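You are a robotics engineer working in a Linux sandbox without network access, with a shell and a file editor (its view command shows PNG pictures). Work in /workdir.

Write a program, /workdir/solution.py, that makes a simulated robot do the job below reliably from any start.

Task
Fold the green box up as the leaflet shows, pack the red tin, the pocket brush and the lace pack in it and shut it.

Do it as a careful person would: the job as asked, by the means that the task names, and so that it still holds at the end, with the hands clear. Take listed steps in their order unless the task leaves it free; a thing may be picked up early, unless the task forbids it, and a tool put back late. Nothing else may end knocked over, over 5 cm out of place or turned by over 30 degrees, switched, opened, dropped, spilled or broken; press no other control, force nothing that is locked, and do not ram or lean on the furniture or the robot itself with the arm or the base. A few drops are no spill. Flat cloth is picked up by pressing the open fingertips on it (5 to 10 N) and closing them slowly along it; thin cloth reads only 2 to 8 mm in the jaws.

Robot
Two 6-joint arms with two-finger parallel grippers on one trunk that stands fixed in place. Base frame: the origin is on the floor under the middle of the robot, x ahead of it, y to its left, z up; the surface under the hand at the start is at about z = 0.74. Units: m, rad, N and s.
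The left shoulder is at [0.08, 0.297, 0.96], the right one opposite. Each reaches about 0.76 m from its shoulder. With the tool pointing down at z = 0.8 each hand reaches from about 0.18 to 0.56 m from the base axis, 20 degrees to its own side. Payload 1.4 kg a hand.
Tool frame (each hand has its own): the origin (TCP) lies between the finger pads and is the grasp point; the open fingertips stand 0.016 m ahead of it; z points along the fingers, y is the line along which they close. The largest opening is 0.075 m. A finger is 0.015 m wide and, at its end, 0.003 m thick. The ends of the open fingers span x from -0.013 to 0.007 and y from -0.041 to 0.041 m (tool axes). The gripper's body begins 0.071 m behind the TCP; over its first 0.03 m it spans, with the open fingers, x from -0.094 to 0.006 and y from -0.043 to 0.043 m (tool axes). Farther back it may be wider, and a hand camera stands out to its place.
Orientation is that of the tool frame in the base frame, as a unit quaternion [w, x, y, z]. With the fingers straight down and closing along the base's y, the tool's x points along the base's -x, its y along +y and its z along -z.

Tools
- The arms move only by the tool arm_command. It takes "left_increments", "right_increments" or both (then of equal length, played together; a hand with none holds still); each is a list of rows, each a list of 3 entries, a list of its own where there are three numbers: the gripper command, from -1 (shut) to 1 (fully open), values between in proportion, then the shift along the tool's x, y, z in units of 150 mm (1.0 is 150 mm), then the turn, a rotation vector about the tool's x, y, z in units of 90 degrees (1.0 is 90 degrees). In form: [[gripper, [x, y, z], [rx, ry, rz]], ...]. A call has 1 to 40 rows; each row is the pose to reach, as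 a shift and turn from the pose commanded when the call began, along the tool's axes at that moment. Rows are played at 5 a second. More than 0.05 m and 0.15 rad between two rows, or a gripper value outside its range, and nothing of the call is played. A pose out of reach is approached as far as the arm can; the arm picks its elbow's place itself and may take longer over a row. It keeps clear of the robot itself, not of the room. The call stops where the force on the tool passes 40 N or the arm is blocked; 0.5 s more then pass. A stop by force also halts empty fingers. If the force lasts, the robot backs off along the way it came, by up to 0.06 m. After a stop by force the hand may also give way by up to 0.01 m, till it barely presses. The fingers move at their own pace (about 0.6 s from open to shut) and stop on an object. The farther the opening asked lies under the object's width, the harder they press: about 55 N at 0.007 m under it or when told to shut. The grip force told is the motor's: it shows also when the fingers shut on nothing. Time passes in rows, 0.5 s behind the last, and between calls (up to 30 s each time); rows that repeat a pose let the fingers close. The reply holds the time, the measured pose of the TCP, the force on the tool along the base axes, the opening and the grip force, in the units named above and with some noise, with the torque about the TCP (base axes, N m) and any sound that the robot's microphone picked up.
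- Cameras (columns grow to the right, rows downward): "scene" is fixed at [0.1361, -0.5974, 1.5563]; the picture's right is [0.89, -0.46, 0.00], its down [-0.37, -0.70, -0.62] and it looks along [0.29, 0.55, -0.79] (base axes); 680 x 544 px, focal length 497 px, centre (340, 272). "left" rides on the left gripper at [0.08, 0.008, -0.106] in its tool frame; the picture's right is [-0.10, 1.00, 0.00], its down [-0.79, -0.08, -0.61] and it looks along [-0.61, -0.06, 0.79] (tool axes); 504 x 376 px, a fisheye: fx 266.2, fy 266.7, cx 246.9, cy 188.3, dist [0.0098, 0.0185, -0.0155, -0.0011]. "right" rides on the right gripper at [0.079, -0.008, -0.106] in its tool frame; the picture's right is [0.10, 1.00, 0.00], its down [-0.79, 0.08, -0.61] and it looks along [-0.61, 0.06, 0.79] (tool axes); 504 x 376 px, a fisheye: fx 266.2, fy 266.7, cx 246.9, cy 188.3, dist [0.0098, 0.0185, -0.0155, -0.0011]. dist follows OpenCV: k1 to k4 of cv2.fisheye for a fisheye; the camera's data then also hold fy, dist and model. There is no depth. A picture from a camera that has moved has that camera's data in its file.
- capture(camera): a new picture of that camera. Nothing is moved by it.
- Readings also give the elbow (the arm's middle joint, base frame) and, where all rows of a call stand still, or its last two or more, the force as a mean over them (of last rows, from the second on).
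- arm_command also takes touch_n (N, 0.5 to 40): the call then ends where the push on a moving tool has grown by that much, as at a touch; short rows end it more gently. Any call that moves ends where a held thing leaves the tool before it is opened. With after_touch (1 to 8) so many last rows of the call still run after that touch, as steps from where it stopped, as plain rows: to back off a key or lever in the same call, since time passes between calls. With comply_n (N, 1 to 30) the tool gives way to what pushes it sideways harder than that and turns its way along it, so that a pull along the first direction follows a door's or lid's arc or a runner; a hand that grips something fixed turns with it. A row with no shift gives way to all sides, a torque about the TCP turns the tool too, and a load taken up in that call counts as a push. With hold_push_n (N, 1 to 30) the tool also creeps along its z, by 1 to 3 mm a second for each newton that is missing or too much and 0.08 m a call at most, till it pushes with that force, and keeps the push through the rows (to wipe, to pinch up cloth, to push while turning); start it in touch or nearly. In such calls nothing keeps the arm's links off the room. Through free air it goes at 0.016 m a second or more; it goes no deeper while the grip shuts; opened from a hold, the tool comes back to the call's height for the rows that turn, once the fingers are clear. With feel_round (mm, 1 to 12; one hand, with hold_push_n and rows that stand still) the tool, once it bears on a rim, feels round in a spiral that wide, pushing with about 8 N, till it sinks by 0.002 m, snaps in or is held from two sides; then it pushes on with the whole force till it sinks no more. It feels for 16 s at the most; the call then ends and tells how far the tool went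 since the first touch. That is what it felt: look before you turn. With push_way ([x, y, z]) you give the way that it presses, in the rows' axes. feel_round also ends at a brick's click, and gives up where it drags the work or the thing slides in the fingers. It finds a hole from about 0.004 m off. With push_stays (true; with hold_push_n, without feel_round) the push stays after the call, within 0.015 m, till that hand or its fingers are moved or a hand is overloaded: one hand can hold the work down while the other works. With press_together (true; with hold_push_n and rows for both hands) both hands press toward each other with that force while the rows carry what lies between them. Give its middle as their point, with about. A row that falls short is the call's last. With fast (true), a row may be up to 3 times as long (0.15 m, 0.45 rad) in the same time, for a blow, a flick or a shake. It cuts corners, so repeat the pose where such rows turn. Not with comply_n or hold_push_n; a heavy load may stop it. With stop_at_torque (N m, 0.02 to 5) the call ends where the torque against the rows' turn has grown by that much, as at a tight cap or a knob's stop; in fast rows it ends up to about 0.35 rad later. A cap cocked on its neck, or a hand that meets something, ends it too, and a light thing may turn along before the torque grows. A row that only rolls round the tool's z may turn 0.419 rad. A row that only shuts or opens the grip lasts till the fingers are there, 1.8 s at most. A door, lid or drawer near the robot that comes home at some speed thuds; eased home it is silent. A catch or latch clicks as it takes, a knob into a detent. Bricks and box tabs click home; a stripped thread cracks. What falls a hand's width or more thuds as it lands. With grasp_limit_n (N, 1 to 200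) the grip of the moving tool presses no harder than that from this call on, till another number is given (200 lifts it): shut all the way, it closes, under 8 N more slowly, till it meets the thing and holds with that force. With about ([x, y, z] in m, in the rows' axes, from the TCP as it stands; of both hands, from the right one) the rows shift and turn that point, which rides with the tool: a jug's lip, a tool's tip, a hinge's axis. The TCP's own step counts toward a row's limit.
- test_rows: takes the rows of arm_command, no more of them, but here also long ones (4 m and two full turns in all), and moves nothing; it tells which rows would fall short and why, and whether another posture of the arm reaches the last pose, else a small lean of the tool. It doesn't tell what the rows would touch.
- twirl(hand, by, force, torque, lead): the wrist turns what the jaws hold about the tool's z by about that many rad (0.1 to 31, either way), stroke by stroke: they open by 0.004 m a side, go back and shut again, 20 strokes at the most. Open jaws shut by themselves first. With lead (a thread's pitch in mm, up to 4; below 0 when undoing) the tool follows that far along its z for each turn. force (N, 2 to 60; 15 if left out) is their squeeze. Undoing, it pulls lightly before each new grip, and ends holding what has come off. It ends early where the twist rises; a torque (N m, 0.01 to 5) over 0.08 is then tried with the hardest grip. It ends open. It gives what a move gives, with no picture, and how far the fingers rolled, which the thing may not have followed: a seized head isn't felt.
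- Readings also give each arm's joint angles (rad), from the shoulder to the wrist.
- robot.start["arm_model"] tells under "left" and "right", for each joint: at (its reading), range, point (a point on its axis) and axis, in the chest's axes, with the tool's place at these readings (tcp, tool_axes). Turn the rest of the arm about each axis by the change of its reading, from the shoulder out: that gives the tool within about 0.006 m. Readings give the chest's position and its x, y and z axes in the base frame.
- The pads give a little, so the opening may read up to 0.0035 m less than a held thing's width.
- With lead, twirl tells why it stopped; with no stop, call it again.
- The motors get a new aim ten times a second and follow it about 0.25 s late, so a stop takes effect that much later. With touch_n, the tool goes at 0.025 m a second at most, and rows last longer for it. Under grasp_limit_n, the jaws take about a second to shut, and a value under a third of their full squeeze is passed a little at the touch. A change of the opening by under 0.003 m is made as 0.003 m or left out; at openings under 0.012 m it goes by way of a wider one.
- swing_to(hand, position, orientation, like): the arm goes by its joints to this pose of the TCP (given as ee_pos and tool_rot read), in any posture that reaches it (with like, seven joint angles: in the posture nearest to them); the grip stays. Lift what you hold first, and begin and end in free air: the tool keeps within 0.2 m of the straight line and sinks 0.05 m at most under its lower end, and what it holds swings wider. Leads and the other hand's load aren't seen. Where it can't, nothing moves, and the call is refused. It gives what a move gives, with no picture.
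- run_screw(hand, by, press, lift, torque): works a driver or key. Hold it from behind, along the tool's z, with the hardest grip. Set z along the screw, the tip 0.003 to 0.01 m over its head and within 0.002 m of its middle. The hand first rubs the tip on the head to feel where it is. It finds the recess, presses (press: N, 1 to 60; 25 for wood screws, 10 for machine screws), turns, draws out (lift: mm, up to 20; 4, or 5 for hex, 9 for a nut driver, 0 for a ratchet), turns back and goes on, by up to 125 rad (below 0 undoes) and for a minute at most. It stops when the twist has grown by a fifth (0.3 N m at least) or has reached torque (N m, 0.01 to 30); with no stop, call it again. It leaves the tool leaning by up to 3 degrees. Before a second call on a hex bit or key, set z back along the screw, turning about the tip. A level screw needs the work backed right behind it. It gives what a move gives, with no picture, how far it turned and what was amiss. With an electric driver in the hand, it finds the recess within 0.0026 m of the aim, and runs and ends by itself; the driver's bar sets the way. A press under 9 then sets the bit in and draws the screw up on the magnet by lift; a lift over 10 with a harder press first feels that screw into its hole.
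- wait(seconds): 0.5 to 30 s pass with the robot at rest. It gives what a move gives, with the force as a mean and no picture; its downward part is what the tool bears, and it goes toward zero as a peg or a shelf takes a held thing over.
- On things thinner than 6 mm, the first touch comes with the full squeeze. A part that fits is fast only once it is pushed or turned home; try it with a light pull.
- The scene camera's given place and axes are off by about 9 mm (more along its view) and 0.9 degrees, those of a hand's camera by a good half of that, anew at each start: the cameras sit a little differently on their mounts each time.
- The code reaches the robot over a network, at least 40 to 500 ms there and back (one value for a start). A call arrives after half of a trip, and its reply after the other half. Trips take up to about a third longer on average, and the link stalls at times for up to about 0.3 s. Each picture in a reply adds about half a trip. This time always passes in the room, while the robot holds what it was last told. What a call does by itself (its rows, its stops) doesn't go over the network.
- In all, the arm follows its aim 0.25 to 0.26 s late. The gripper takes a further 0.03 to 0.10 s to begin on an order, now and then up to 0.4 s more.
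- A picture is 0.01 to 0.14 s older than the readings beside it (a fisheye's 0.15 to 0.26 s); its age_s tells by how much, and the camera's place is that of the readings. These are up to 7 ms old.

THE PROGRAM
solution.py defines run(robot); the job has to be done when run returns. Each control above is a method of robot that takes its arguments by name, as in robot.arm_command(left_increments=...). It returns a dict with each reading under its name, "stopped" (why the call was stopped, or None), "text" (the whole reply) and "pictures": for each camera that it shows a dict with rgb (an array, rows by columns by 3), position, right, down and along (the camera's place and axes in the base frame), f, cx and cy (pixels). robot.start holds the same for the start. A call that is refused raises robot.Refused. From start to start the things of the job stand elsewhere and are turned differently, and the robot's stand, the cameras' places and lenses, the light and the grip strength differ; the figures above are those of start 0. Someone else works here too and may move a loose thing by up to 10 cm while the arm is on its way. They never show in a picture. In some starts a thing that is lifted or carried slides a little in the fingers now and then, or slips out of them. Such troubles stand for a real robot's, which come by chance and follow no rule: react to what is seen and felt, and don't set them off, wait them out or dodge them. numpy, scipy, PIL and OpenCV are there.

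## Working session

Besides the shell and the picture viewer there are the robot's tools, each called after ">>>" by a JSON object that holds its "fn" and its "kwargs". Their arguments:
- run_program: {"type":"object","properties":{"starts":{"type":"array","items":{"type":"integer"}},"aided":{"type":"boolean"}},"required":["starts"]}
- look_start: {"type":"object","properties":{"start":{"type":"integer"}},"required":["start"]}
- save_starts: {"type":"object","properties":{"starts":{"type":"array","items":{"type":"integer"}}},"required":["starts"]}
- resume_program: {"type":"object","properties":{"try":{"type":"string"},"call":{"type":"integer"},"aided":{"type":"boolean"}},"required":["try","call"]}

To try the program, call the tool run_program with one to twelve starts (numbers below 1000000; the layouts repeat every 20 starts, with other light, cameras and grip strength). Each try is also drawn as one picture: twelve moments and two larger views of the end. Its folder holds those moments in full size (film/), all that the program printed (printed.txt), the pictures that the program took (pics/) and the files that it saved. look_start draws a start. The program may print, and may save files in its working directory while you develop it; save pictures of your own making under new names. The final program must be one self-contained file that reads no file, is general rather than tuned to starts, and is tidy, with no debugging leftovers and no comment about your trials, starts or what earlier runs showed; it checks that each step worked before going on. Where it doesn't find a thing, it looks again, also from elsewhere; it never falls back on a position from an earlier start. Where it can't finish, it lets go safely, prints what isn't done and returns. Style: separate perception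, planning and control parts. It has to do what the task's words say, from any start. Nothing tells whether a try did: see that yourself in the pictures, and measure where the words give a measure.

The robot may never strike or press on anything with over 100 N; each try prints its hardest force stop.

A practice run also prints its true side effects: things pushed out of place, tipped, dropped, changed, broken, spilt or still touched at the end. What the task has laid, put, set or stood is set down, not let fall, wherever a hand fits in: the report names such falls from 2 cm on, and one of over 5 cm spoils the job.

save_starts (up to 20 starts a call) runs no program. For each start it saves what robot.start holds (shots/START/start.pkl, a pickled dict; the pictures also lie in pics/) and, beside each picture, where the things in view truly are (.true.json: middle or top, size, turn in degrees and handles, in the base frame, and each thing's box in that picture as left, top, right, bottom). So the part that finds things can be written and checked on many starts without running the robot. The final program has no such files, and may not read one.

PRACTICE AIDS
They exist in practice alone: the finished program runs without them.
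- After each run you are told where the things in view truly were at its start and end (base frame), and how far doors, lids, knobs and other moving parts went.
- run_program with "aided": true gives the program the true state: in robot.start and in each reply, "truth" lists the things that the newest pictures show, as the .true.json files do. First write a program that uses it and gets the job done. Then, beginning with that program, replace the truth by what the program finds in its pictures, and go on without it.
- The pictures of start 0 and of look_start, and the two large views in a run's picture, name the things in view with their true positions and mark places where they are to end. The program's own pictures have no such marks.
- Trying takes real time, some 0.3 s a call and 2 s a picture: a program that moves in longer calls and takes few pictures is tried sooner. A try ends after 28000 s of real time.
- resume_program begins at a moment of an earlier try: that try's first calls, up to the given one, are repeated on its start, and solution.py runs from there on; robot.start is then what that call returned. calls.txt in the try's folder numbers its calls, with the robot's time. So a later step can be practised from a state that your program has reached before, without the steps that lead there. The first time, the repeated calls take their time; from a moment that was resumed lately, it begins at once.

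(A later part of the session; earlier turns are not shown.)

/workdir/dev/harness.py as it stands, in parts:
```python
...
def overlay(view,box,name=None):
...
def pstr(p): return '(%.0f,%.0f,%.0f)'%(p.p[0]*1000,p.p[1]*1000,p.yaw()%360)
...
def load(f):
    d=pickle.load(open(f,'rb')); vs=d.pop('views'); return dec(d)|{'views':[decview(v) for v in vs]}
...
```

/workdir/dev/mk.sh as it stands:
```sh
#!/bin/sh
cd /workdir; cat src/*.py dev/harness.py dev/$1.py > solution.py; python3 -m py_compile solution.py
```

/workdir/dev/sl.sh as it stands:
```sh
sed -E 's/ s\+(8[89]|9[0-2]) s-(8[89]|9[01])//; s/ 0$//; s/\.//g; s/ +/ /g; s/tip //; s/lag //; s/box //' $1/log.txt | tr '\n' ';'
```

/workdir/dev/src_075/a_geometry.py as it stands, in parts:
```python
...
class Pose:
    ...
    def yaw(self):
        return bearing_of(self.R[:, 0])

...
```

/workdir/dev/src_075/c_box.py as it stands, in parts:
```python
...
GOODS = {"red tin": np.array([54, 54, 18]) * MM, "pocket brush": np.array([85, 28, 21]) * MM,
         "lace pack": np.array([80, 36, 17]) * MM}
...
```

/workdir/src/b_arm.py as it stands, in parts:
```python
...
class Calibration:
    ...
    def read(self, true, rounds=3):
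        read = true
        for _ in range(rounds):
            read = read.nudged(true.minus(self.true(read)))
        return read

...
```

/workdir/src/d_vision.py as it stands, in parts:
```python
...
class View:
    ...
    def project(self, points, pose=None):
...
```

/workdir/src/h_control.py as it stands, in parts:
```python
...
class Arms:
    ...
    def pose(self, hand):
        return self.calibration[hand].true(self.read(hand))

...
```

```bash
cd /workdir && cat src/e_planning.py; grep -n "GOODS\b" src/c_box.py; grep -n -A3 "^GOODS =" src/*.py
```

```text
# =============================================================================
# Planning: waypoints, free space and ways through it
# =============================================================================

TIP, TIP_CORNERS = (0, 0, 16), (-5.5, 6.5)
DOWN = axes_zx(-UP, (-1, 0, 0))
HAND_CAMERA, SIGHT_LINE = np.array([0.08, 0.0, -0.106]), unit([-0.37, 0.0, 0.93])
TABLE_BEGINS = 0.25
ASIDE = {"left": Pose((0.22, 0.46, 0.99), turn(UP, 40) @ DOWN), "right": Pose((0.17, -0.53, 0.99), turn(UP, -55) @ DOWN)}


class Way:
    """A waypoint: a true tool pose, the opening, the wrench that the tool exerts and the folds that it has made there."""

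    def __init__(self, pose, opening, wrench=None, folds=None):
        self.pose, self.opening, self.folds = pose, opening, folds
        self.wrench = np.zeros(6) if wrench is None else wrench

    def pushing(self, force, at=TIP):
        """The same waypoint with a force exerted at a point of the tool (mm)."""
        force = np.asarray(force, float)
        return Way(self.pose, self.opening, self.wrench + np.r_[force, cross(self.pose.R @ at * MM, force)], self.folds)

    def folding(self, folds):
        return Way(self.pose, self.opening, self.wrench, folds)

    def moved(self, shift):
        return Way(shift @ self.pose, self.opening, (self.wrench.reshape(2, 3) @ shift.R.T).ravel(), self.folds)

    def backed(self, distance):
        """The waypoint some mm back along the fingers."""
        return Way(self.pose.shifted(-self.pose.R[:, 2] * distance * MM), self.opening, None, self.folds)

    def raised(self, height):
        return Way(self.pose.shifted(UP * height * MM), self.opening, None, self.folds)


def place(R, point, opening, at=TIP):
    """The waypoint that puts a point of the tool (mm) on a point of the room, with an opening in mm."""
    return Way(Pose(np.asarray(point) - R @ at * MM, R), opening * MM)


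class Stroke:
    """Waypoints played at a speed in mm a row, and a pause after them.

    A firm stroke may use so many N to keep its path. From a carrying stroke on, the jaws stay shut until the next stroke.
    A stroke has failed unless it ends `within` so many mm of its goal; the hand then backs out by the `retreat`.
    """

    def __init__(self, ways, speed=10, hold=0.0, firm=0.0, within=np.inf, retreat=(), until_click=False, carrying=False,
                 **options):
        self.ways, self.speed, self.hold, self.firm, self.within, self.retreat = ways, speed, hold, firm, within, retreat
        self.until_click, self.carrying, self.options = until_click, carrying, options

    def moved(self, shift):
        stroke = copy.copy(self)
        stroke.ways, stroke.retreat = ([way.moved(shift) for way in ways] for ways in (self.ways, self.retreat))
        return stroke


class Option:
    """One way to do something, whose strokes are worked out only when asked for."""

    def __init__(self, penalty, make, *arguments, pins=None, outcome=None):
        self.penalty, self.make, self.arguments, self.pins, self.outcome = penalty, make, arguments, pins, outcome

    def strokes(self):
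        return self.make(*self.arguments)


class Pins:
    """Options for steadying the box with the other hand, `during` some strokes that bring it to `folds`."""

    def __init__(self, options, touched, folds=None, during=slice(None), need=9.0):
        self.options, self.touched, self.folds, self.during, self.need = options, touched, folds or {}, during, need


class Action:
    """All the options for one step, what the fingers may touch in it, and the folds that it should leave."""

    def __init__(self, name, options, touched, outcome=None, hands=HANDS):
        self.name, self.options, self.touched, self.outcome, self.hands = name, options, touched, outcome or {}, hands


class Plan:
    """The chosen option, with the hand that does it and the other hand's pin."""

    def __init__(self, action, hand, option, pin, rating):
        self.action, self.hand, self.option, self.strokes, self.pin = action, hand, option, option.strokes, pin
        self.rating, self.worth, self.outcome = rating, rating - option.penalty, option.outcome or action.outcome


class Slab:
    """A cuboid to keep clear of."""

    def __init__(self, pose, size):
        self.pose, self.half = pose, np.array(size) / 2

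    def distance(self, points):
        outside = abs((points - self.pose.p) @ self.pose.R) - self.half
        return np.linalg.norm(np.maximum(outside, 0), axis=-1) + np.minimum(outside.max(-1), 0)


ROBOT_PLATE = Slab(Pose((-0.025, 0, 0.775)), (0.35, 0.8, 0.2))
ROBOT_POST = Slab(Pose((0, 0, 1.3)), (0.08, 0.08, 0.8))


def other(hand):
    return HANDS[1 - HANDS.index(hand)]


def nearer_hand(point):
    return min(HANDS, key=lambda hand: np.linalg.norm(point - ARM_BASE[hand]))


def parking(hand, eye):
    """A pose at the robot's side in which an arm hides little of the table from a camera."""
    rays = np.array([unit(spot - eye) for spot in grid((0.25, 0.56), (-0.45, 0.2), 0.03, TABLE_Z).reshape(-1, 3)])
    poses = {more: Pose.hinge(ARM_BASE[hand], UP * math.copysign(math.radians(more), ARM_BASE[hand][1])) @ ASIDE[hand]
             for more in (0, 15, 30, 45)}

    def cost(more):
        centres, radii = arm_balls(hand, poses[more], MAX_GAP)
        hidden = np.linalg.norm(np.cross(centres - eye, rays[:, None]), axis=-1) < radii + 0.015
        return hidden.any(1).mean() + more / 300

    return poses[min(poses, key=cost)]


class Planner:
    """Judges and finds moves among the box, the other things on the table and the robot itself."""

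    def __init__(self, arms):
        self.arms, self.slabs = arms, {}
        self.box, self.frames = None, []

    def set_box(self, box, *or_else):
        """Sets the box to plan for, and other states that it may be in and that are to be kept clear of too."""
        self.box, self.frames = box, [named for state in (box, *or_else) for named in state.frames().items()]

    def clearance(self, hand, way, touched=None):
        """The least gap to things in the room; the fingers may meet the table and what is `touched`."""
        centres, radii = arm_balls(hand, way.pose, way.opening)
        skip = 0 if touched is None else FINGER_COUNT
        gaps = centres[:, 2] - TABLE_Z
        gaps[:skip] = np.inf
        for name, frame in self.box.folded(way.folds).frames().items() if way.folds else self.frames:
            local = (centres - frame.p) @ frame.R
            gap = np.hypot(np.maximum(PANELS[name].beyond(local[:, :2]), 0), local[:, 2]) - CARD / 2
            if skip and (name in touched or frame.R[2, 2] > 0.995 and frame.p[2] < TABLE_Z + 2 * CARD):
                gap[:skip] = np.inf
            gaps = np.minimum(gaps, gap)
        for name, slab in self.slabs.items():
            first = skip if skip and name in touched else 0
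            gaps[first:] = np.minimum(gaps[first:], slab.distance(centres[first:]))
        return float((gaps - radii).min())

    def self_clearance(self, hand, command, opening, partner):
        """What is left of the gap that the robot keeps between a commanded hand and the rest of itself."""
        centres, radii = arm_balls(hand, command, opening)
        gaps = np.minimum(ROBOT_PLATE.distance(centres), ROBOT_POST.distance(centres)) - 0.01
        gaps[-4:] = np.inf
        gaps[:-11] = np.minimum(gaps[:-11], np.linalg.norm(centres[:-11, None] - centres[-5:], axis=-1).min(1) - 0.06)
        if partner is not None:
            others, sizes = partner
            gaps = np.minimum(gaps, (np.linalg.norm(centres[:, None] - others, axis=-1) - sizes).min(1) - 0.015)
        return float((gaps - radii).min())

    def balls(self, hand, *ways):
        """The balls of an arm as the other arm has to keep clear of them, both where it is and where it is told to be."""
        poses = [(way.pose, way) for way in ways if way.wrench.any()] + [(self.arms.command(hand, way), way) for way in ways]
        centres, radii = map(np.array, zip(*[arm_balls(hand, pose, way.opening) for pose, way in poses]))
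        radii[:, WRIST_BALLS] += 0.016
        return centres.reshape(-1, 3), radii.ravel()

    def rate(self, hand, strokes, touched=(), partner=None, floor=-np.inf, shift=None):
        """How comfortable a move is: 1 is ample, below 0 cannot be done. `partner` is the other arm's balls."""
        ways = [way for stroke in strokes for way in stroke.ways]
        ways = [stroke.ways[-1] for stroke in strokes][::-1] + ways[::max(1, len(ways) // 8)]
        rating, rolls, commands = 1.0, [], []
        for k, way in enumerate(ways):
            ways[k] = way.moved(shift) if shift else way
            if Posture(hand, ways[k].pose).margin < -0.25:
                return -1.0
            commands.append(self.arms.command(hand, ways[k], 1))
            posture = Posture(hand, commands[-1])
            rolls.append(posture.joints[5])
            rating = min(rating, (posture.margin - 0.03) / 0.25)
            if rating <= floor:
                return rating
        if np.abs(np.diff(rolls[len(strokes):])).max(initial=0) > 2.0:
            return -1.0
        for way, command in zip(ways, commands):
            for pose in (command, way.pose) if partner else (command,):
                rating = min(rating, self.self_clearance(hand, pose, way.opening, partner) / 0.012)
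            rating = min(rating, self.clearance(hand, way, touched) / 0.012) if rating > floor else rating
            if rating <= floor:
                break
        return rating

    def with_box(self, box):
        planner = copy.copy(self)
        planner.set_box(box)
        return planner

    def plan(self, action, least=0.0, pose=None, enough=np.inf):
        """The best way to do an action, or None; with `pose`, as if the box stood there."""
        planner, shift = self, None
        if pose:
            planner, shift = self.with_box(Box(pose, self.box.angles)), pose @ self.box.pose.inverse()
        best, worth = None, -np.inf
        for option in sorted(action.options, key=lambda option: option.penalty):
            for hand in action.hands:
                floor = max(worth + option.penalty, least)
                if floor >= 1 or best and best.rating >= enough:
                    return best
                rating, pin = planner.rate(hand, option.strokes, action.touched, None, floor, shift), None
                if rating > floor and option.pins:
                    steady, pin = planner.beside(hand, option, floor, shift)
                    rating = min(rating, steady) if pin else rating - option.pins.need
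                if rating > floor:
                    best, worth = Plan(action, hand, option, pin, rating), rating - option.penalty
        return best

    def beside(self, hand, option, floor, shift):
        """The best pin for the other hand that stays clear of a move, with its rating."""
        pins = option.pins
        ways = [way for stroke in option.strokes[pins.during] for way in stroke.ways]
        ways = ways[::max(1, len(ways) // 5)] + [stroke.ways[-1] for stroke in option.strokes[pins.during]]
        partner = self.balls(hand, *[way.moved(shift) if shift else way for way in ways])
        planner, best, worth = self.with_box(self.box.folded(pins.folds)), (0.0, None), -np.inf
        for pin in sorted(pins.options, key=lambda option: option.penalty):
            if max(worth + pin.penalty, floor) >= 1:
                break
            least = max(worth + pin.penalty, floor)
            rating = planner.rate(other(hand), pin.strokes[1:2], pins.touched, partner, least, shift)
            if rating > least and self.rate(other(hand), pin.strokes[:1], pins.touched, None, 0.1, shift) > 0.1:
                best, worth = (rating, pin.strokes), rating - pin.penalty
        return best

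    def elbow_room(self, pose):
        """The least gap between the card and what else stands about, were the box at a pose."""
        frames = Box(pose, self.box.angles).frames()
        points = np.vstack([frame(EDGES[name][0][::3]) for name, frame in frames.items()])
        return min(slab.distance(points).min() for slab in [ROBOT_PLATE, *self.slabs.values()])

    def places(self, station):
        """Places on the table to which the box can slide freely, those nearest to a station first."""
        def remoteness(place):
            return np.linalg.norm(place * [0.0015, 0.001, 0.003])

        here = self.box.pose
        on_lid = self.box.angles["front"] > 60 and self.box.angles["back"] < 10
        corners = np.array([[x, y, 0] for x in (-88, 88) for y in (-82, 240 if on_lid else 82)]) * MM
        wanted = min(0.008, self.elbow_room(here) - 0.003)
        changes = np.array(list(itertools.product(range(-45, 76, 15), range(-400, 401, 20), range(-40, 41, 8))), float)
        for dx, dy, yaw in sorted(changes, key=remoteness):
            pose = station.nudged(np.array([dx * MM, dy * MM, 0, 0, 0, math.radians(yaw)]))
            if (-0.38 < pose.p[1] < 0.3 and pose(corners)[:, 0].min() > TABLE_BEGINS and self.elbow_room(pose) > 0.01
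                    and all(self.elbow_room(here.towards(pose, share)) > wanted for share in (0.2, 0.4, 0.6, 0.8))):
                yield pose

    def viewpoint(self, hand, target, bearing, lean=0.0, pitch=0.0, distance=0.29):
        """A waypoint from which a hand's camera, facing a bearing, sees a point clear of the fingers; or None."""
        heading = bearing_of(target - ARM_BASE[hand])
        for farther, more in itertools.product((0, 0.06, 0.12), (0, 8, 16, 24, 36, 48)):
            R = (turn(UP, heading) @ turn((1, 0, 0), lean) @ turn((0, 1, 0), -pitch - more)
                 @ turn(UP, np.clip(wrap(bearing - heading), -100, 100)) @ DOWN)
            way = Way(Pose(target - R @ (HAND_CAMERA + (distance + farther) * SIGHT_LINE), R), MAX_GAP)
            if self.rate(hand, [Stroke([way])], floor=0.6) > 0.6 and self.clearance(hand, way) > 0.03:
                return way
        return None

    def lifted(self, hand, way, height):
        """A reachable waypoint about `height` above another."""
        inward = unit((ARM_BASE[hand] - way.pose.p) * [1, 1, 0])
        for pull in np.arange(0, 0.2, 0.02):
            pose = way.pose.shifted(UP * height + inward * pull)
            if Posture(hand, self.arms.calibration[hand].read(pose, 1)).margin > 0.05:
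                return Way(pose, way.opening)
        return way

    def sweep(self, hand, start, goal):
        """Waypoints along which the joints turn evenly."""
        arm = self.arms.calibration[hand]
        first, last = (Posture(hand, arm.read(way.pose)).joints for way in (start, goal))
        count = math.ceil(max(np.max(abs(last - first) * [1.6, 1.6, 1.3, 1, 1, 1]) / 0.115, 1))
        return [Way(arm.true(forward(hand, first + (last - first) * share)),
                    start.opening + (goal.opening - start.opening) * share)
                for share in np.arange(1, count) / count] + [goal]

    def transit(self, hand, goal, margin=0.015):
        """A free way from where a hand is to a waypoint, lifted as high as that takes."""
        start = Way(self.arms.way[hand].pose, self.arms.way[hand].opening)
        partner = self.balls(other(hand), self.arms.way[other(hand)])

        def room(way):
            return min(self.clearance(hand, way),
                       self.self_clearance(hand, self.arms.command(hand, way, 1), way.opening, partner) + 0.01)

        wanted = min(margin, room(start) - 0.002, room(goal) - 0.002)
        best = (-np.inf, None)
        for level in (None, 0.86, 0.9, 0.95, 1.0, 1.06):
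            stops = [start, goal]
            if level:
                stops[1:1] = [self.lifted(hand, way, level - way.pose.p[2]) for way in stops if way.pose.p[2] < level]
            path = [way for a, b in zip(stops, stops[1:]) for way in self.sweep(hand, a, b)]
            gap = min(map(room, path))
            if gap >= wanted:
                return path
            best = max(best, (gap, path), key=lambda found: found[0])
        return best[1]


10:GOODS = {"red tin": np.array([54, 54, 18]) * MM, "pocket brush": np.array([85, 28, 21]) * MM,
src/c_box.py:10:GOODS = {"red tin": np.array([54, 54, 18]) * MM, "pocket brush": np.array([85, 28, 21]) * MM,
src/c_box.py-11-         "lace pack": np.array([80, 36, 17]) * MM}
src/c_box.py-12-
src/c_box.py-13-
```

```bash
cd /workdir && ls runs/088_start169/pics | tail -70 | head -30; ls runs/088_start169 | grep -E "goo|gap" | head; sed -n '/^def find_item/,/^def stirred/p' src/d_vision.py; grep -n "^def \|^class " src/d_vision.py
```

```text
834_right.json
834_right.png
835_scene.json
835_scene.png
838_right.json
838_right.png
844_left.json
844_left.png
847_left.json
847_left.png
850_left.json
850_left.png
854_left.json
854_left.png
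860_left.json
860_left.png
869_right.json
869_right.png
875_left.json
875_left.png
879_left.json
879_left.png
885_left.json
885_left.png
889_left.json
889_left.png
895_left.json
895_left.png
899_left.json
899_left.png
gap076.pkl
gap080.pkl
gap082.pkl
gap084.pkl
gap086.pkl
gap088.pkl
gap090.pkl
gap092.pkl
gap094.pkl
gap097.pkl
def find_item(view, name, near, box, board):
    """The pose of an item that lies within a quarter metre of a point, or None."""
    half = GOODS[name] / 2

    def shape(points):
        beyond = np.linalg.norm(points, axis=-1) - half[0] if name == "red tin" else (abs(points) - half[:2]).max(-1)
        return np.clip(-beyond / (5 * MM), -0.7, 1) * (beyond < 12 * MM)

    top = grid(near[0] + np.array([-0.256, 0.255]), near[1] + np.array([-0.256, 0.255]), 2 * MM, TABLE_Z + 2 * half[2])
    off_board = (abs(board.inverse()(top)) - BOARD / 2)[..., :2].max(-1)
    top[..., 2] += BOARD[2] * (off_board < 5 * MM)
    rays = (top - view.pose.p).reshape(-1, 3)
    lengths = np.linalg.norm(rays, axis=1)
    clear = (cast(box.frames(), view.pose.p, rays)[0] > 1) & ((rays[:, 2] < -0.5 * lengths) | (lengths < 0.26))
    seen = clear.reshape(top.shape[:2]) & view.shows(view.project(top))
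    levels = np.array([top, top - UP * 1.2 * half[2]])
    layers = np.where(off_board < 0.05, votes([view], levels, lambda view: likeness(view, name, True)),
                      votes([view], levels, lambda view: likeness(view, name, False)))
    evidence = np.where(seen, 0.5 * layers[0] + 0.5 * layers.min(0), 0.25)
    score, pose = match_shape(top, evidence, shape, [0] if name == "red tin" else range(0, 180, 4))
    return pose.shifted(-UP * half[2]) if score > 0.28 else None


def find_leaflet(views):
    """The middle of the leaflet's foot (x into the sheet, z up along it), found by its rows of green figures; or None."""
    columns = (152, 55, -43, -146)
    figures = [(y, z) for y in columns for z in (140, 227)] + [(105, 55), (-93, 46)]
    gaps = [(y, z) for y in (103, 5, -93) for z in (165, 255)] + [(y, 50) for y in (175, 25, -30, -160)]
    step, across = 6 * MM, np.arange(-110, 111)
    heights = sorted({z for _, z in figures + gaps})
    sheet = np.array([[(0, y * step, z * MM) for y in across] for z in heights])
    planes = [Pose.planar(x, -0.15, TABLE_Z, yaw) @ Pose(R=turn((0, 1, 0), LEAFLET_LEAN))
              for x in np.arange(0.45, 0.85, 0.008) for yaw in range(-36, 37, 4)]
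    evidence = votes(views, np.array([plane(sheet) for plane in planes]), lambda view: np.where(view.green > 0.04, 1.0, -1.0))

    def mean(spots):
        return np.mean([np.roll(evidence[:, heights.index(z)], -round(y * MM / step), 1) for y, z in spots], 0)

    scores = (mean(figures) - mean(gaps))[:, 35:-35]
    plane, shift = np.unravel_index(scores.argmax(), scores.shape)
    return planes[plane] @ Pose((0, across[35 + shift] * step, 0)) if scores.max() > 2.0 else None

8:class View:
93:def grid(xs, ys, step, z):
98:def sample(image, pixels):
107:def find_fingertips(views):
121:class Outline:
208:class Fit:
248:def search_box(views, box):
265:class Shading:
294:def search_hinge(shadings, box, name):
305:def track(views, guesses, worked, fixed):
328:def calibrate(views, blank):
366:def stirred(before, after):
373:def match_shape(ground, evidence, inside, yaws):
386:def votes(views, ground, judge):
396:def search_blank(views):
409:def find_board(views):
421:def likeness(view, name, on_wood):
431:def find_item(view, name, near, box, board):
454:def find_leaflet(views):
```

```bash
cd /workdir && cat dev/lib.py | head -40; cat dev/mont.py; sed -n '373,395p;421,430p' src/d_vision.py; cat > /tmp/a.py <<'EOF'
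import sys; sys.path.insert(0,'/workdir/dev')
src=''.join(open(f).read() for f in sorted(__import__('glob').glob('/workdir/src/*.py')))+open('/workdir/dev/harness.py').read()
exec(src)
ims=[]
for f in ['goo075','gap076','goo079','gap080','goo096','gap097']:
    d=load('/workdir/runs/088_start169/%s.pkl'%f); v=d['views'][0]; im=np.ascontiguousarray(v.rgb[...,::-1]).copy()
    for n in GOODS:
        t=d['truth'].get(n)
        if t: print(f,n,t['centre'],t['yaw'], d['slabs'][n].pose.p.round(3).tolist() if n in d['slabs'] else None, round(d['slabs'][n].pose.yaw()) if n in d['slabs'] else None)
        if n in d['slabs']:
            s=d['slabs'][n]; P=s.pose(np.array([[1,1,1],[1,-1,1],[-1,-1,1],[-1,1,1]])*s.half); cv2.polylines(im,[v.project(P).astype(np.int32)],True,(0,0,255),1)
    ims.append(im)
cv2.imwrite('/tmp/m.png',np.vstack([np.hstack(ims[:3]),np.hstack(ims[3:])]))
EOF
python3 /tmp/a.py
```

```text
import numpy as np, math
from scipy.spatial.transform import Rotation as Rot
def rv(v): return Rot.from_rotvec(np.asarray(v,float)).as_matrix()
def logR(R): return Rot.from_matrix(R).as_rotvec()
def q2R(q): return Rot.from_quat([q[1],q[2],q[3],q[0]]).as_matrix()
def R2q(R):
    q=Rot.from_matrix(R).as_quat(); return [float(q[3]),float(q[0]),float(q[1]),float(q[2])]
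def unit(v):
    v=np.asarray(v,float); return v/np.linalg.norm(v)
def frame(z,x):
    z=unit(z); x=np.asarray(x,float); x=unit(x-z*(x@z)); return np.column_stack([x,np.cross(z,x),z])
def frame_y(z,y):
    z=unit(z); y=np.asarray(y,float); y=unit(y-z*(y@z)); return np.column_stack([np.cross(y,z),y,z])
DOWN=frame([0,0,-1],[-1,0,0])
class Bot:
    def __init__(s,robot):
        s.r=robot; s.last=robot.start; s.truth={}
        s.cmd={h:s.meas(h) for h in('left','right')}
        s.grip={h:min(1,2*s.last[h+'_finger_gap']/0.075-1) for h in('left','right')}
        s.note(robot.start)
    def note(s,rep):
        if 'left_ee_pos' in rep: s.last=rep
        for t in rep.get('truth') or []: s.truth[t['name']]=t
        return rep
    def meas(s,h): return np.array(s.last[h+'_ee_pos']),q2R(s.last[h+'_tool_rot'])
    def force(s,h): return np.array(s.last[h+'_contact_force'])
    def play(s,paths,**kw):
        """paths: hand -> list of (p,R,g)"""
        n=max(len(v) for v in paths.values())
        paths={h:list(v)+[v[-1]]*(n-len(v)) for h,v in paths.items()}
        for i in range(0,n,40):
            a={}
            for h,v in paths.items():
                p0,R0=s.cmd[h]
                a[h+'_increments']=[[float(g),(R0.T@(p-p0)/0.15).tolist(),(logR(R0.T@R)/(np.pi/2)).tolist()] for p,R,g in v[i:i+40]]
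            rep=s.note(s.r.arm_command(**a,**kw))
            for h,v in paths.items():
                p,R,g=v[i:i+40][-1]; s.grip[h]=g
                s.cmd[h]=s.meas(h) if rep['stopped'] else (np.array(p),R)
            if rep['stopped']: print('STOPPED',rep['stopped']); break
import sys,cv2,numpy as np
out=sys.argv[1]; cols=int(sys.argv[2]); w=int(sys.argv[3]); fs=sys.argv[4:]
ims=[]
for f in fs:
    im=cv2.imread(f); im=cv2.resize(im,(w,int(w*0.78)),interpolation=cv2.INTER_AREA if w<im.shape[1] else cv2.INTER_CUBIC)
    cv2.putText(im,f.split('/')[-1][:-4],(4,16),0,0.5,(0,255,255),1); ims.append(im)
while len(ims)%cols: ims.append(ims[0]*0)
cv2.imwrite(out,np.vstack([np.hstack(ims[i:i+cols]) for i in range(0,len(ims),cols)]))
def match_shape(ground, evidence, inside, yaws):
    """The place and yaw at which a shape covers the most evidence on a grid, and its mean evidence there."""
    cell, spectrum = ground[1, 0, 0] - ground[0, 0, 0], np.fft.rfft2(evidence)
    offsets = np.stack(np.meshgrid(*[np.fft.fftfreq(size, 1 / (size * cell)) for size in evidence.shape], indexing="ij"), -1)
    best = (-np.inf, None)
    for yaw in yaws:
        shape = inside(offsets @ turn(UP, yaw)[:2, :2])
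        score = np.fft.irfft2(spectrum * np.conj(np.fft.rfft2(shape)), evidence.shape) / np.sum(shape > 0)
        if score.max() > best[0]:
            best = (score.max(), Pose.planar(*ground[np.unravel_index(score.argmax(), score.shape)], yaw))
    return best


def votes(views, ground, judge):
    """What the views that show each point of a grid say about it, added up."""
    total = np.zeros(ground.shape[:-1])
    for view in views:
        pixels = view.project(ground)
        seen = view.shows(pixels) & ((ground - view.pose.p) @ view.pose.R[:, 2] > 0.05)
        total += seen * sample(judge(view).astype(np.float32), pixels)
    return total


def likeness(view, name, on_wood):
    """How well each pixel's colour suits an item, from 0 to 1."""
    red, green, blue = view.colour.transpose(2, 0, 1)
    ruddy, warm = (red - green) / (red + green + 10), (red - blue) / (red + blue + 10)
    grade = {"red tin": (ruddy - 0.17) / 0.08 * (ruddy > 0.62 * warm),
             "pocket brush": (warm - (0.21 if on_wood else 0.1)) / 0.14 * (ruddy < 0.58 * warm) * (ruddy > 0.2 * warm),
             "lace pack": (-warm - 0.06) / 0.1 * (blue > 1.15 * green)}[name]
    return np.clip(grade, 0, 1) * (view.colour.max(2) > 14)


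goo075 red tin [0.486, 0.283, 0.757] 175.0 [0.492, 0.282, 0.757] 0
goo075 pocket brush [0.466, 0.17, 0.758] 177.0 [0.474, 0.172, 0.759] 0
goo075 lace pack [0.471, 0.119, 0.756] 175.0 [0.478, 0.12, 0.757] 0
gap076 red tin [0.486, 0.283, 0.757] 175.0 [0.492, 0.285, 0.757] 0
gap076 pocket brush [0.466, 0.17, 0.758] 177.0 [0.474, 0.172, 0.759] 0
gap076 lace pack [0.471, 0.119, 0.756] 175.0 [0.478, 0.12, 0.757] 0
goo079 red tin [0.412, -0.114, 0.752] 23.0 [0.421, -0.113, 0.749] 0
goo079 pocket brush [0.466, 0.17, 0.758] 177.0 [0.474, 0.17, 0.759] 0
goo079 lace pack [0.471, 0.119, 0.756] 175.0 [0.478, 0.12, 0.757] 0
gap080 red tin [0.412, -0.114, 0.752] 23.0 [0.421, -0.113, 0.749] 0
gap080 pocket brush [0.466, 0.17, 0.758] 177.0 [0.495, 0.17, 0.759] 0
gap080 lace pack [0.471, 0.119, 0.756] 175.0 [0.478, 0.12, 0.757] 0
goo096 red tin [0.412, -0.114, 0.752] 23.0 [0.422, -0.115, 0.749] 0
goo096 pocket brush [0.465, 0.171, 0.758] 177.0 [0.472, 0.171, 0.759] 0
goo096 lace pack [0.471, 0.119, 0.756] 175.0 [0.476, 0.119, 0.757] 0
gap097 red tin [0.412, -0.114, 0.752] 23.0 [0.422, -0.115, 0.749] 0
gap097 pocket brush [0.465, 0.171, 0.758] 177.0 [0.472, 0.171, 0.759] 0
gap097 lace pack [0.471, 0.119, 0.756] 175.0 [0.483, 0.116, 0.757] 0
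```

View /tmp/m.png

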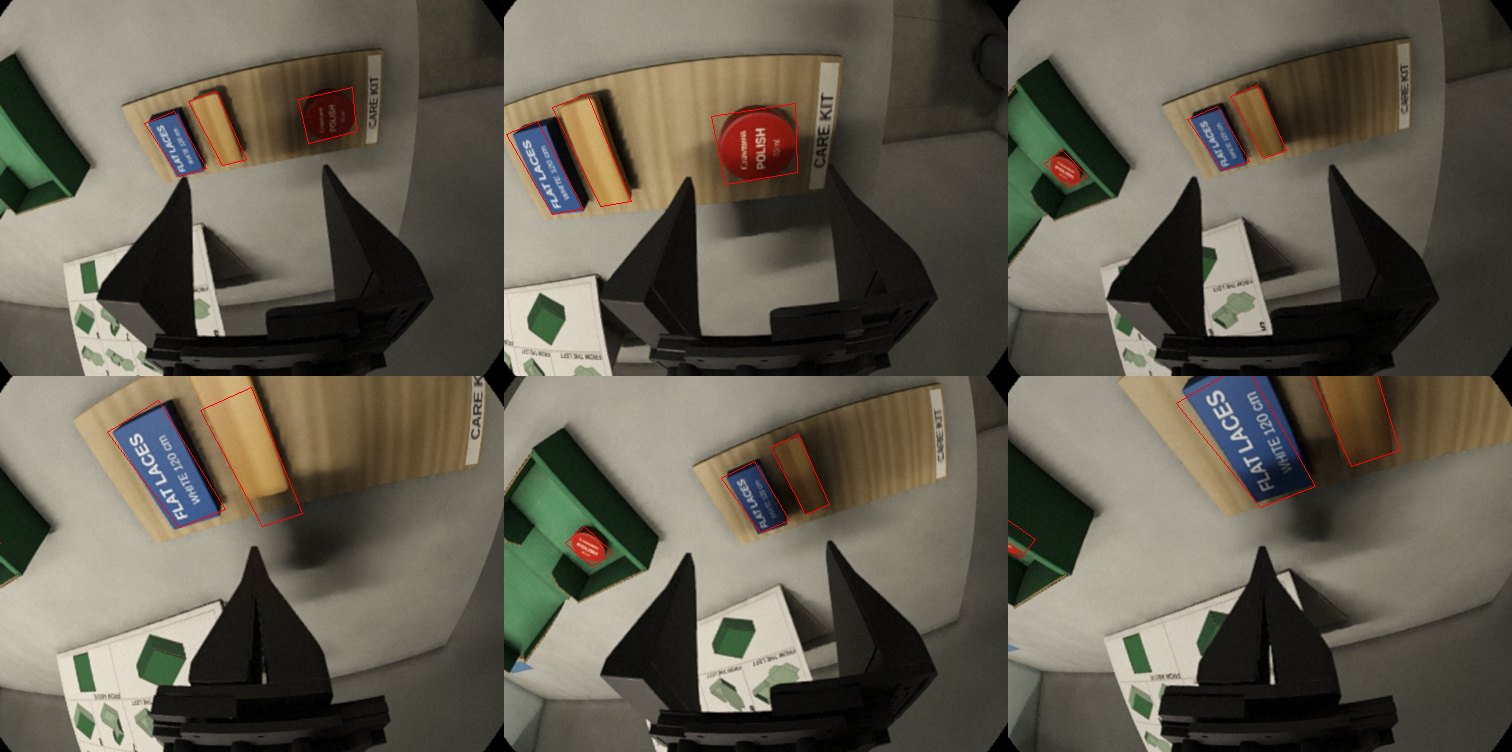

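```bash
cd /workdir && cp -r src dev/src_088 && sh dev/mk.sh r8
```

```text
(no output)
```

>>> {"fn": "resume_program", "kwargs": {"try": "088_start172", "call": 472, "aided": true}}

```text
start 172: the program ran to its end; ended at 1095 s after 119 calls; force stops 0; side effects: none; picture: runs/089_start172/film.png
truly, at the start (base frame, m): green box middle [0.47, -0.167, 0.741], turned 164.0 degrees; red tin middle [0.423, 0.208, 0.757], turned -118.0 degrees; green box inside top [0.469, -0.169, 0.743], turned 164.0 degrees; pocket brush middle [0.497, 0.167, 0.758], turned -118.0 degrees; lace pack middle [0.568, 0.129, 0.756], turned -118.0 degrees; green box right side middle [0.354, -0.134, 0.741], turned to -0.0 degrees (shut 90.0, open 0.0); green box right front ear middle [0.383, -0.031, 0.741], turned to -0.0 degrees (shut 90.0, open 0.0); green box right back ear middle [0.324, -0.238, 0.741], turned to 0.0 degrees (shut 90.0, open 0.0); green box front wall middle [0.5, -0.06, 0.741], turned to -0.0 degrees (shut 90.0, open 0.0); green box wall top middle [0.509, -0.029, 0.741], turned to -0.0 degrees (shut 90.0, open 0.0); green box back wall middle [0.439, -0.274, 0.741], turned to -0.0 degrees (shut 90.0, open 0.0); green box inner wall middle [0.517, 0.001, 0.741], turned to -0.0 degrees (shut 90.0, open 0.0); goods board middle [0.489, 0.172, 0.744], turned -118.0 degrees; green box right lid wing middle [0.304, -0.348, 0.741], turned to 0.0 degrees (shut 90.0, open 0.0); green box left side middle [0.586, -0.2, 0.741], turned to 0.0 degrees (shut 90.0, open 0.0); green box lid middle [0.411, -0.375, 0.741], turned to 0.0 degrees (shut 90.0, open 0.0)
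truly, at the end (base frame, m): green box middle [0.354, -0.104, 0.742], turned 169.0 degrees; red tin middle [0.423, 0.208, 0.757], turned -118.0 degrees; green box inside top [0.354, -0.106, 0.743], turned 169.0 degrees; pocket brush middle [0.497, 0.167, 0.758], turned -118.0 degrees; lace pack middle [0.568, 0.129, 0.756], turned -118.0 degrees; green box wall top middle [0.369, -0.027, 0.8], turned to 79.9 degrees (shut 90.0, open 0.0); green box right back ear middle [0.279, -0.17, 0.77], turned to 88.7 degrees (shut 90.0, open 0.0); green box inner wall middle [0.368, -0.031, 0.772], turned to 99.3 degrees (shut 90.0, open 0.0); green box front wall middle [0.369, -0.024, 0.771], turned to 89.6 degrees (shut 90.0, open 0.0); green box right front ear middle [0.308, -0.016, 0.77], turned to 89.6 degrees (shut 90.0, open 0.0); green box right side middle [0.265, -0.087, 0.771], turned to 91.2 degrees (shut 90.0, open 0.0); green box back wall middle [0.334, -0.213, 0.742], turned to -0.0 degrees (shut 90.0, open 0.0); green box left back ear middle [0.4, -0.193, 0.77], turned to 88.7 degrees (shut 90.0, open 0.0); green box left front ear middle [0.429, -0.038, 0.77], turned to 89.6 degrees (shut 90.0, open 0.0); green box left side middle [0.443, -0.121, 0.771], turned to 91.1 degrees (shut 90.0, open 0.0); green box lid middle [0.314, -0.317, 0.741], turned to 0.0 degrees (shut 90.0, open 0.0)
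truly, parts that move: green box right side turns from 90 (shut) to 0 (open) degrees: -0 at the start, -0 to 156.6 on the way, 91.2 at the end; green box right front ear turns from 90 (shut) to 0 (open) degrees: -0 at the start, -58.2 to 151.2 on the way, 89.6 at the end; green box right back ear turns from 90 (shut) to 0 (open) degrees: 0 at the start, -58.4 to 151.2 on the way, 88.7 at the end; green box front wall turns from 90 (shut) to 0 (open) degrees: -0 at the start, -1.9 to 90.6 on the way, 89.6 at the end; green box wall top turns from 90 (shut) to 0 (open) degrees: -0 at the start, -4.4 to 98.2 on the way, 79.9 at the end; green box back wall turns from 90 (shut) to 0 (open) degrees: -0 at the start, -0.6 to 0.1 on the way, -0 at the end; green box inner wall turns from 90 (shut) to 0 (open) degrees: -0 at the start, -0 to 110.3 on the way, 99.3 at the end; green box right lid wing turns from 90 (shut) to 0 (open) degrees: 0 at the start, 0 to 0.2 on the way, 0.1 at the end
END fr90 ri80 in99 s+91 fe+90 be+89 s-91 fe-90 be-89 2
```

```bash
cd /workdir && sh dev/sl.sh runs/089_start172 | cut -c1-2600
```

```text
1 [132 3] [1 1] g0 e [0 0] F5 fr0 ri-0 in16 [-1 -1];2 [119 3] [0 1] g0 e [0 0] F2 fr0 ri-0 in16 [-1 -1];3 [114 17] [ 4 -7] g0 e [-0 -1] F3 fr4 ri2 in18 [-1 -1];4 [102 43] [ 6 -5] g0 e [-0 1] F3 fr11 ri7 in26 [-1 -1];5 [80 66] [ 4 -3] g0 e [-1 2] F5 fr21 ri12 in34 [-1 -1];6 [58 83] [1 1] g0 e [-2 2] F3 fr38 ri11 in32 [-1 -1];7 [39 94] [-2 3] g0 e [-2 2] F2 fr53 ri10 in30 [-1 -1];8 [ 21 102] [-2 6] g0 e [-1 1] F3 fr66 ri8 in26 [-1 -1];9 [ 7 104] [-2 6] g0 e [-2 0] F1 fr74 ri8 in26 [-1 -1];10 [ -8 102] [-2 4] g0 e [-2 -1] F3 fr83 ri8 in26 [-1 -1];11 [-22 99] [-2 3] g0 e [-2 -1] F4 fr90 ri8 in27 [-1 -1];12 [91 31] [-1 2] g0 e [-2 -2] F2 fr49 ri1 in18 [-1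 -1];13 [81 30] [1 1] g0 e [0 0] F1 fr49 ri1 in18 [-1 -1];14 [65 38] [ 0 -5] g0 e [-0 -1] F2 fr49 ri1 in18 [-1 -1];15 [48 52] [ 1 -2] g10 e [0 1] F0 fr53 ri1 in18 [-1 -1];16 [37 61] [ 1 -1] g16 e [0 1] F2 fr60 ri1 in18 [-1 -1];17 [28 65] [ 3 -2] g19 e [0 2] F2 fr69 ri1 in18 [-1 -1];18 [14 72] [1 3] g22 e [-0 2] F3 fr80 ri1 in18 [-1 -1];19 [ 1 74] [1 3] g27 e [-1 1] F3 fr90 ri2 in18 [-1 -1];20 [-0 74] [3 4] g27 e [-1 -0] F6 fr90 ri3 in18 [-1 -1];21 [-2 74] [4 5] g30 e [-2 -2] F6 fr90 ri6 in20 [-1 -1];22 [-4 73] [4 6] g30 e [-3 -3] F8 fr90 ri9 in23 [-1 -1];23 [-6 73] [4 7] g33 e [-4 -5] F12 fr90 ri14 in28 [-1 -1];24 [-11 70] [2 7] g33 e [-6 -8] F15 fr91 ri30 in30 [-1 -1];25 [-19 64] [-6 4] g33 e [ -6 -10] F10 fr91 ri62 in28 [-1 -1];26 [-32 56] [-18 -1] g33 e [ -6 -10] F7 fr90 ri73 in34 [-1 -1];27 [-31 55] [-17 -2] g33 e [-4 -8] F4 fr90 ri75 in33 [-1 -1];28 [-28 55] [-14 -2] g33 e [-1 -6] F5 fr90 ri76 in32 [-1 -1];29 [-21 56] [-7 -2] g33 e [ 0 -4] F8 fr82 ri83 in31 [-1 -1];30 [-19 57] [-4 -0] g33 e [ 1 -3] F3 fr80 ri82 in30 [-1 -1];31 [-16 59] [-2 1] g33 e [ 2 -3] F8 fr78 ri82 in29 [-1 -1];32 [-15 59] [-0 2] g33 e [ 2 -3] F5 fr76 ri82 in29 [-1 -1];33 [-16 58] [9 7] g33 e [ 2 -3] F9 fr75 ri82 in29 [-1 -1];34 [-19 58] [11 12] g36 e [ 1 -5] F9 fr76 ri81 in30 [-1 -1];35 [-29 51] [ 4 10] g36 e [-1 -8] F10 fr84 ri80 in37 s+91 s-92 [-1 -1];36 [-30 49] [ 5 14] g36 e [ -2 -10] F14 fr84 ri78 in42 s+91 s-92 [-1 -1];37 [-31 47] [ 5 14] g36 e [ -2 -10] F14 fr85 ri76 in47 s+91 s-92 [-1 -1];38 [-36 16] [ -0 -14] g36 e [ -2 -10] F6 fr90 ri98 in51 [-1 -1];39 [-35 16] [ -0 -12] g36 e [-2 -6] F3 fr90 ri98 in51 [-1 -1];40 [-33 16] [ -1 -10] g34 e [-1 -3] F2 fr90 ri98 in53 [-1 -1];41 [-30 16] [ 0 -8] g31 e [-1 -1] F5 fr90 ri98 in56 [-1 -1];42 [-29 16] [ 0 -6] g31 e [-0 1] F5 fr90 ri98 in56 [-1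 -1];43 [-26 18] [ 0 -4] g28 e [-0 2] F6 fr90 ri98 in59 [-1 -1]; ! 568 arm_command stopped in row 1 (left hand): the held thing left the tool;
```

```bash
cd /workdir && sed -n '/^ *49[5-9]\b/p;/^ *5[01][0-9]\b/p' runs/088_start179/calls.txt | cut -c1-150; sed -n '/^def search_box/,/^def calibrate/p' src/d_vision.py; ls runs/088_start179/pics | grep png | awk -F_ '$1>=478 && $1<=530' | tr '\n' ' '
```

```text
495 1096.9 s arm_command
496 1098.7 s arm_command
497 1099.9 s arm_command
498 1101.3 s arm_command
499 1102.5 s arm_command
500 1103.7 s arm_command
501 1104.9 s arm_command
502 1106.2 s arm_command
503 1107.2 s arm_command
504 1108.4 s arm_command
505 1111.0 s arm_command
506 1114.4 s arm_command
507 1120.7 s arm_command
508 1121.5 s swing_to
509 1124.4 s arm_command
510 1125.2 s swing_to
511 1126.3 s wait
512 1126.4 s capture
513 1126.6 s capture
514 1131.7 s arm_command
515 1132.8 s wait
516 1132.9 s capture
517 1138.9 s wait
518 1144.3 s arm_command
519 1151.2 s arm_command
def search_box(views, box):
    """The box at the coarse pose, within a hand's breadth of its own, at which it covers the green in the pictures."""
    frames, pose = box.frames(), box.pose
    within, without = (np.vstack([frame(EDGES[name][0][::3] + EDGES[name][1][::3] * out) for name, frame in frames.items()])
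                       for out in (-7 * MM, 9 * MM))
    shifts = grid((-0.14, 0.141), (-0.14, 0.141), 0.01, 0).reshape(-1, 1, 3)
    best = (-np.inf, pose)
    for yaw in range(-42, 43, 6):
        turned, scores = Pose.hinge(pose.p, UP * math.radians(yaw)), 0
        for view in views:
            free = without[np.isinf(cast(frames, view.pose.p, without - view.pose.p)[0])]
            for points, weight in ((within, 1), (free, -1.5)):
                scores += weight * votes([view], turned(points) + shifts, lambda view: (view.green > 0.1) - 0.5).sum(1)
        best = max(best, (scores.max(), (turned @ pose).shifted(shifts[scores.argmax(), 0])), key=lambda found: found[0])
    return Box(best[1], box.angles)


class Shading:
    """Counts the pixels of a view that speak against a state of the box. Card is green, and dark where it stands."""

    def __init__(self, view, box):
        height, width = view.green.shape
        pixels = grid((0, width), (0, height), 4 if view.name in HANDS else 3, 0)[..., :2].reshape(-1, 2).astype(float)
        pixels = pixels[view.shows(pixels)]
        rays = view.rays(pixels)
        aside = box.pose.inverse()(view.pose.p + rays * ((TABLE_Z + 0.03 - view.pose.p[2]) / np.minimum(rays[:, 2:], -1e-3)))
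        near = (np.all(abs(aside[:, :2] - [0, 0.07]) < [0.19, 0.31], 1)
                | (np.linalg.norm(np.cross(box.at(0, 80, 70) - view.pose.p, rays), axis=1) < 0.19))
        self.origin, self.rays = view.pose.p, rays[near]
        green, bright = sample(view.green, pixels[near]) > 0.1, sample(view.bright, pixels[near])
        bright = bright / np.percentile(bright[green], 85) if green.any() else bright
        foreign = ~green * np.clip(bright, 0.1, 1)
        self.costs = green * 1.0, foreign + green * (bright > 0.75) * 0.7, foreign

    def cast(self, frames):
        return cast(frames, self.origin, self.rays)

    def cost(self, frames, rest=(np.inf, 0)):
        """`rest` is what was cast for the other panels."""
        depth, upness = self.cast(frames)
        upness = np.where(depth < rest[0], upness, rest[1])
        room, steep, level = self.costs
        share = np.clip((upness - 0.1) / 0.2, 0, 1)
        return np.where(np.isinf(np.minimum(depth, rest[0])), room, steep + share * (level - steep)).sum()


def search_hinge(shadings, box, name):
    """The angle of a hinge that suits the pictures best, and by how much it beats the present one."""
    moved = family(name)
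    rests = [shading.cast({key: frame for key, frame in box.frames().items() if key not in moved}) for shading in shadings]
    angles, costs = [box.angles[name], *range(-48 if "ear" in title(name) else 0, 101, 8)], []
    for angle in angles:
        frames = {key: frame for key, frame in box.folded({name: angle}).frames().items() if key in moved}
        costs.append(sum(shading.cost(frames, rest) for shading, rest in zip(shadings, rests)))
    return angles[np.argmin(costs)], costs[0] - min(costs)


def track(views, guesses, worked, fixed):
    """The best fit of the box after some hinges were worked on, starting from guesses and searching where they fail."""
    def fit(box, reaches=(16, 10, 6, 4, 3)):
        loose = {name: 3 for name in HINGES if abs(box.angles[name]) > 8} | dict.fromkeys(worked, 12)
        return Fit(views, box, 0.008, {name: loose[name] for name in loose if name not in fixed}, reaches)

    def better(*rivals):
        serious = [found for found in rivals if found.matched >= 0.6 * max(rival.matched for rival in rivals)]
        return min(serious, key=lambda found: sum(shading.cost(found.box.frames()) for shading in shadings)
                   - found.matched - 15 * (found is rivals[0]))

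    fits = [fit(guess) for guess in guesses]
    if not any(found.sound for found in fits):
        fits += [fit(search_box(views, guess)) for guess in guesses]
    shadings = [Shading(view, max(fits, key=lambda found: found.matched).box) for view in views]
    best = better(*fits)
    for name in HINGES:
        angle, gain = (0, 0) if name in fixed else search_hinge(shadings, best.box, name)
        if gain > (20 if name in worked else 60) and abs(angle - best.box.angles[name]) > 10:
            best = better(best, fit(best.box.folded({name: angle}), (10, 6, 4, 3)))
    return best


def calibrate(views, blank):
485_right.png 486_scene.png 489_right.png 493_right.png 502_right.png 503_scene.png 506_right.png 510_right.png 515_left.png 
```

```bash
cd /workdir && ls runs/088_start179/film; ls runs/088_start179/*.pkl | tr '\n' ' ' | sed 's#runs/088_start179/##g' | cut -c400-; cat > /tmp/a.py <<'EOF'
import sys
src=''.join(open(f).read() for f in sorted(__import__('glob').glob('/workdir/src/*.py')))+open('/workdir/dev/harness.py').read()
exec(src)
ims=[]
for f in ['obs047','app048','app049','obs050']:
    d=load('/workdir/runs/088_start179/%s.pkl'%f); t=d['truth']['green box']; print(f,t['centre'],t['yaw'],pstr(d['box'].pose),'fit' in d and pstr(d['fit'].pose))
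    for v in d['views'][:2]: ims.append(cv2.resize(overlay(v,d.get('fit',d['box'])),(500,380)))
cv2.imwrite('/tmp/m.png',np.vstack([np.hstack(ims[:3]),np.hstack(ims[3:])]))
EOF
python3 /tmp/a.py; grep -n "^  ! 504" runs/088_start179/log.txt
```

```text
00_0s.png
01_99s.png
02_236s.png
03_414s.png
04_637s.png
05_871s.png
06_1127s.png
07_1276s.png
08_1458s.png
09_1559s.png
10_1797s.png
11_1950s.png
066.pkl app068.pkl app069.pkl app071.pkl app072.pkl app074.pkl app075.pkl app077.pkl app078.pkl obs003.pkl obs005.pkl obs007.pkl obs009.pkl obs011.pkl obs013.pkl obs015.pkl obs017.pkl obs019.pkl obs021.pkl obs023.pkl obs026.pkl obs028.pkl obs031.pkl obs034.pkl obs036.pkl obs038.pkl obs041.pkl obs043.pkl obs045.pkl obs047.pkl obs050.pkl obs052.pkl obs055.pkl obs057.pkl obs060.pkl obs062.pkl obs065.pkl obs067.pkl obs070.pkl obs073.pkl obs076.pkl obs079.pkl sur001.pkl 
obs047 [0.431, -0.139, 0.742] 144.0 (430,-120,146) (433,-126,146)
app048 [0.431, -0.139, 0.742] 144.0 (433,-126,146) False
app049 [0.432, -0.139, 0.741] 144.0 (433,-126,146) False
obs050 [0.333, -0.253, 0.742] 145.0 (433,-126,146) (338,-244,147)
27:  ! 504 arm_command left hand out of reach, approached as far as the arm can: row 3 (row 3: the arm would meet the other arm; short by 0.006 m and 0.017 rad)
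```

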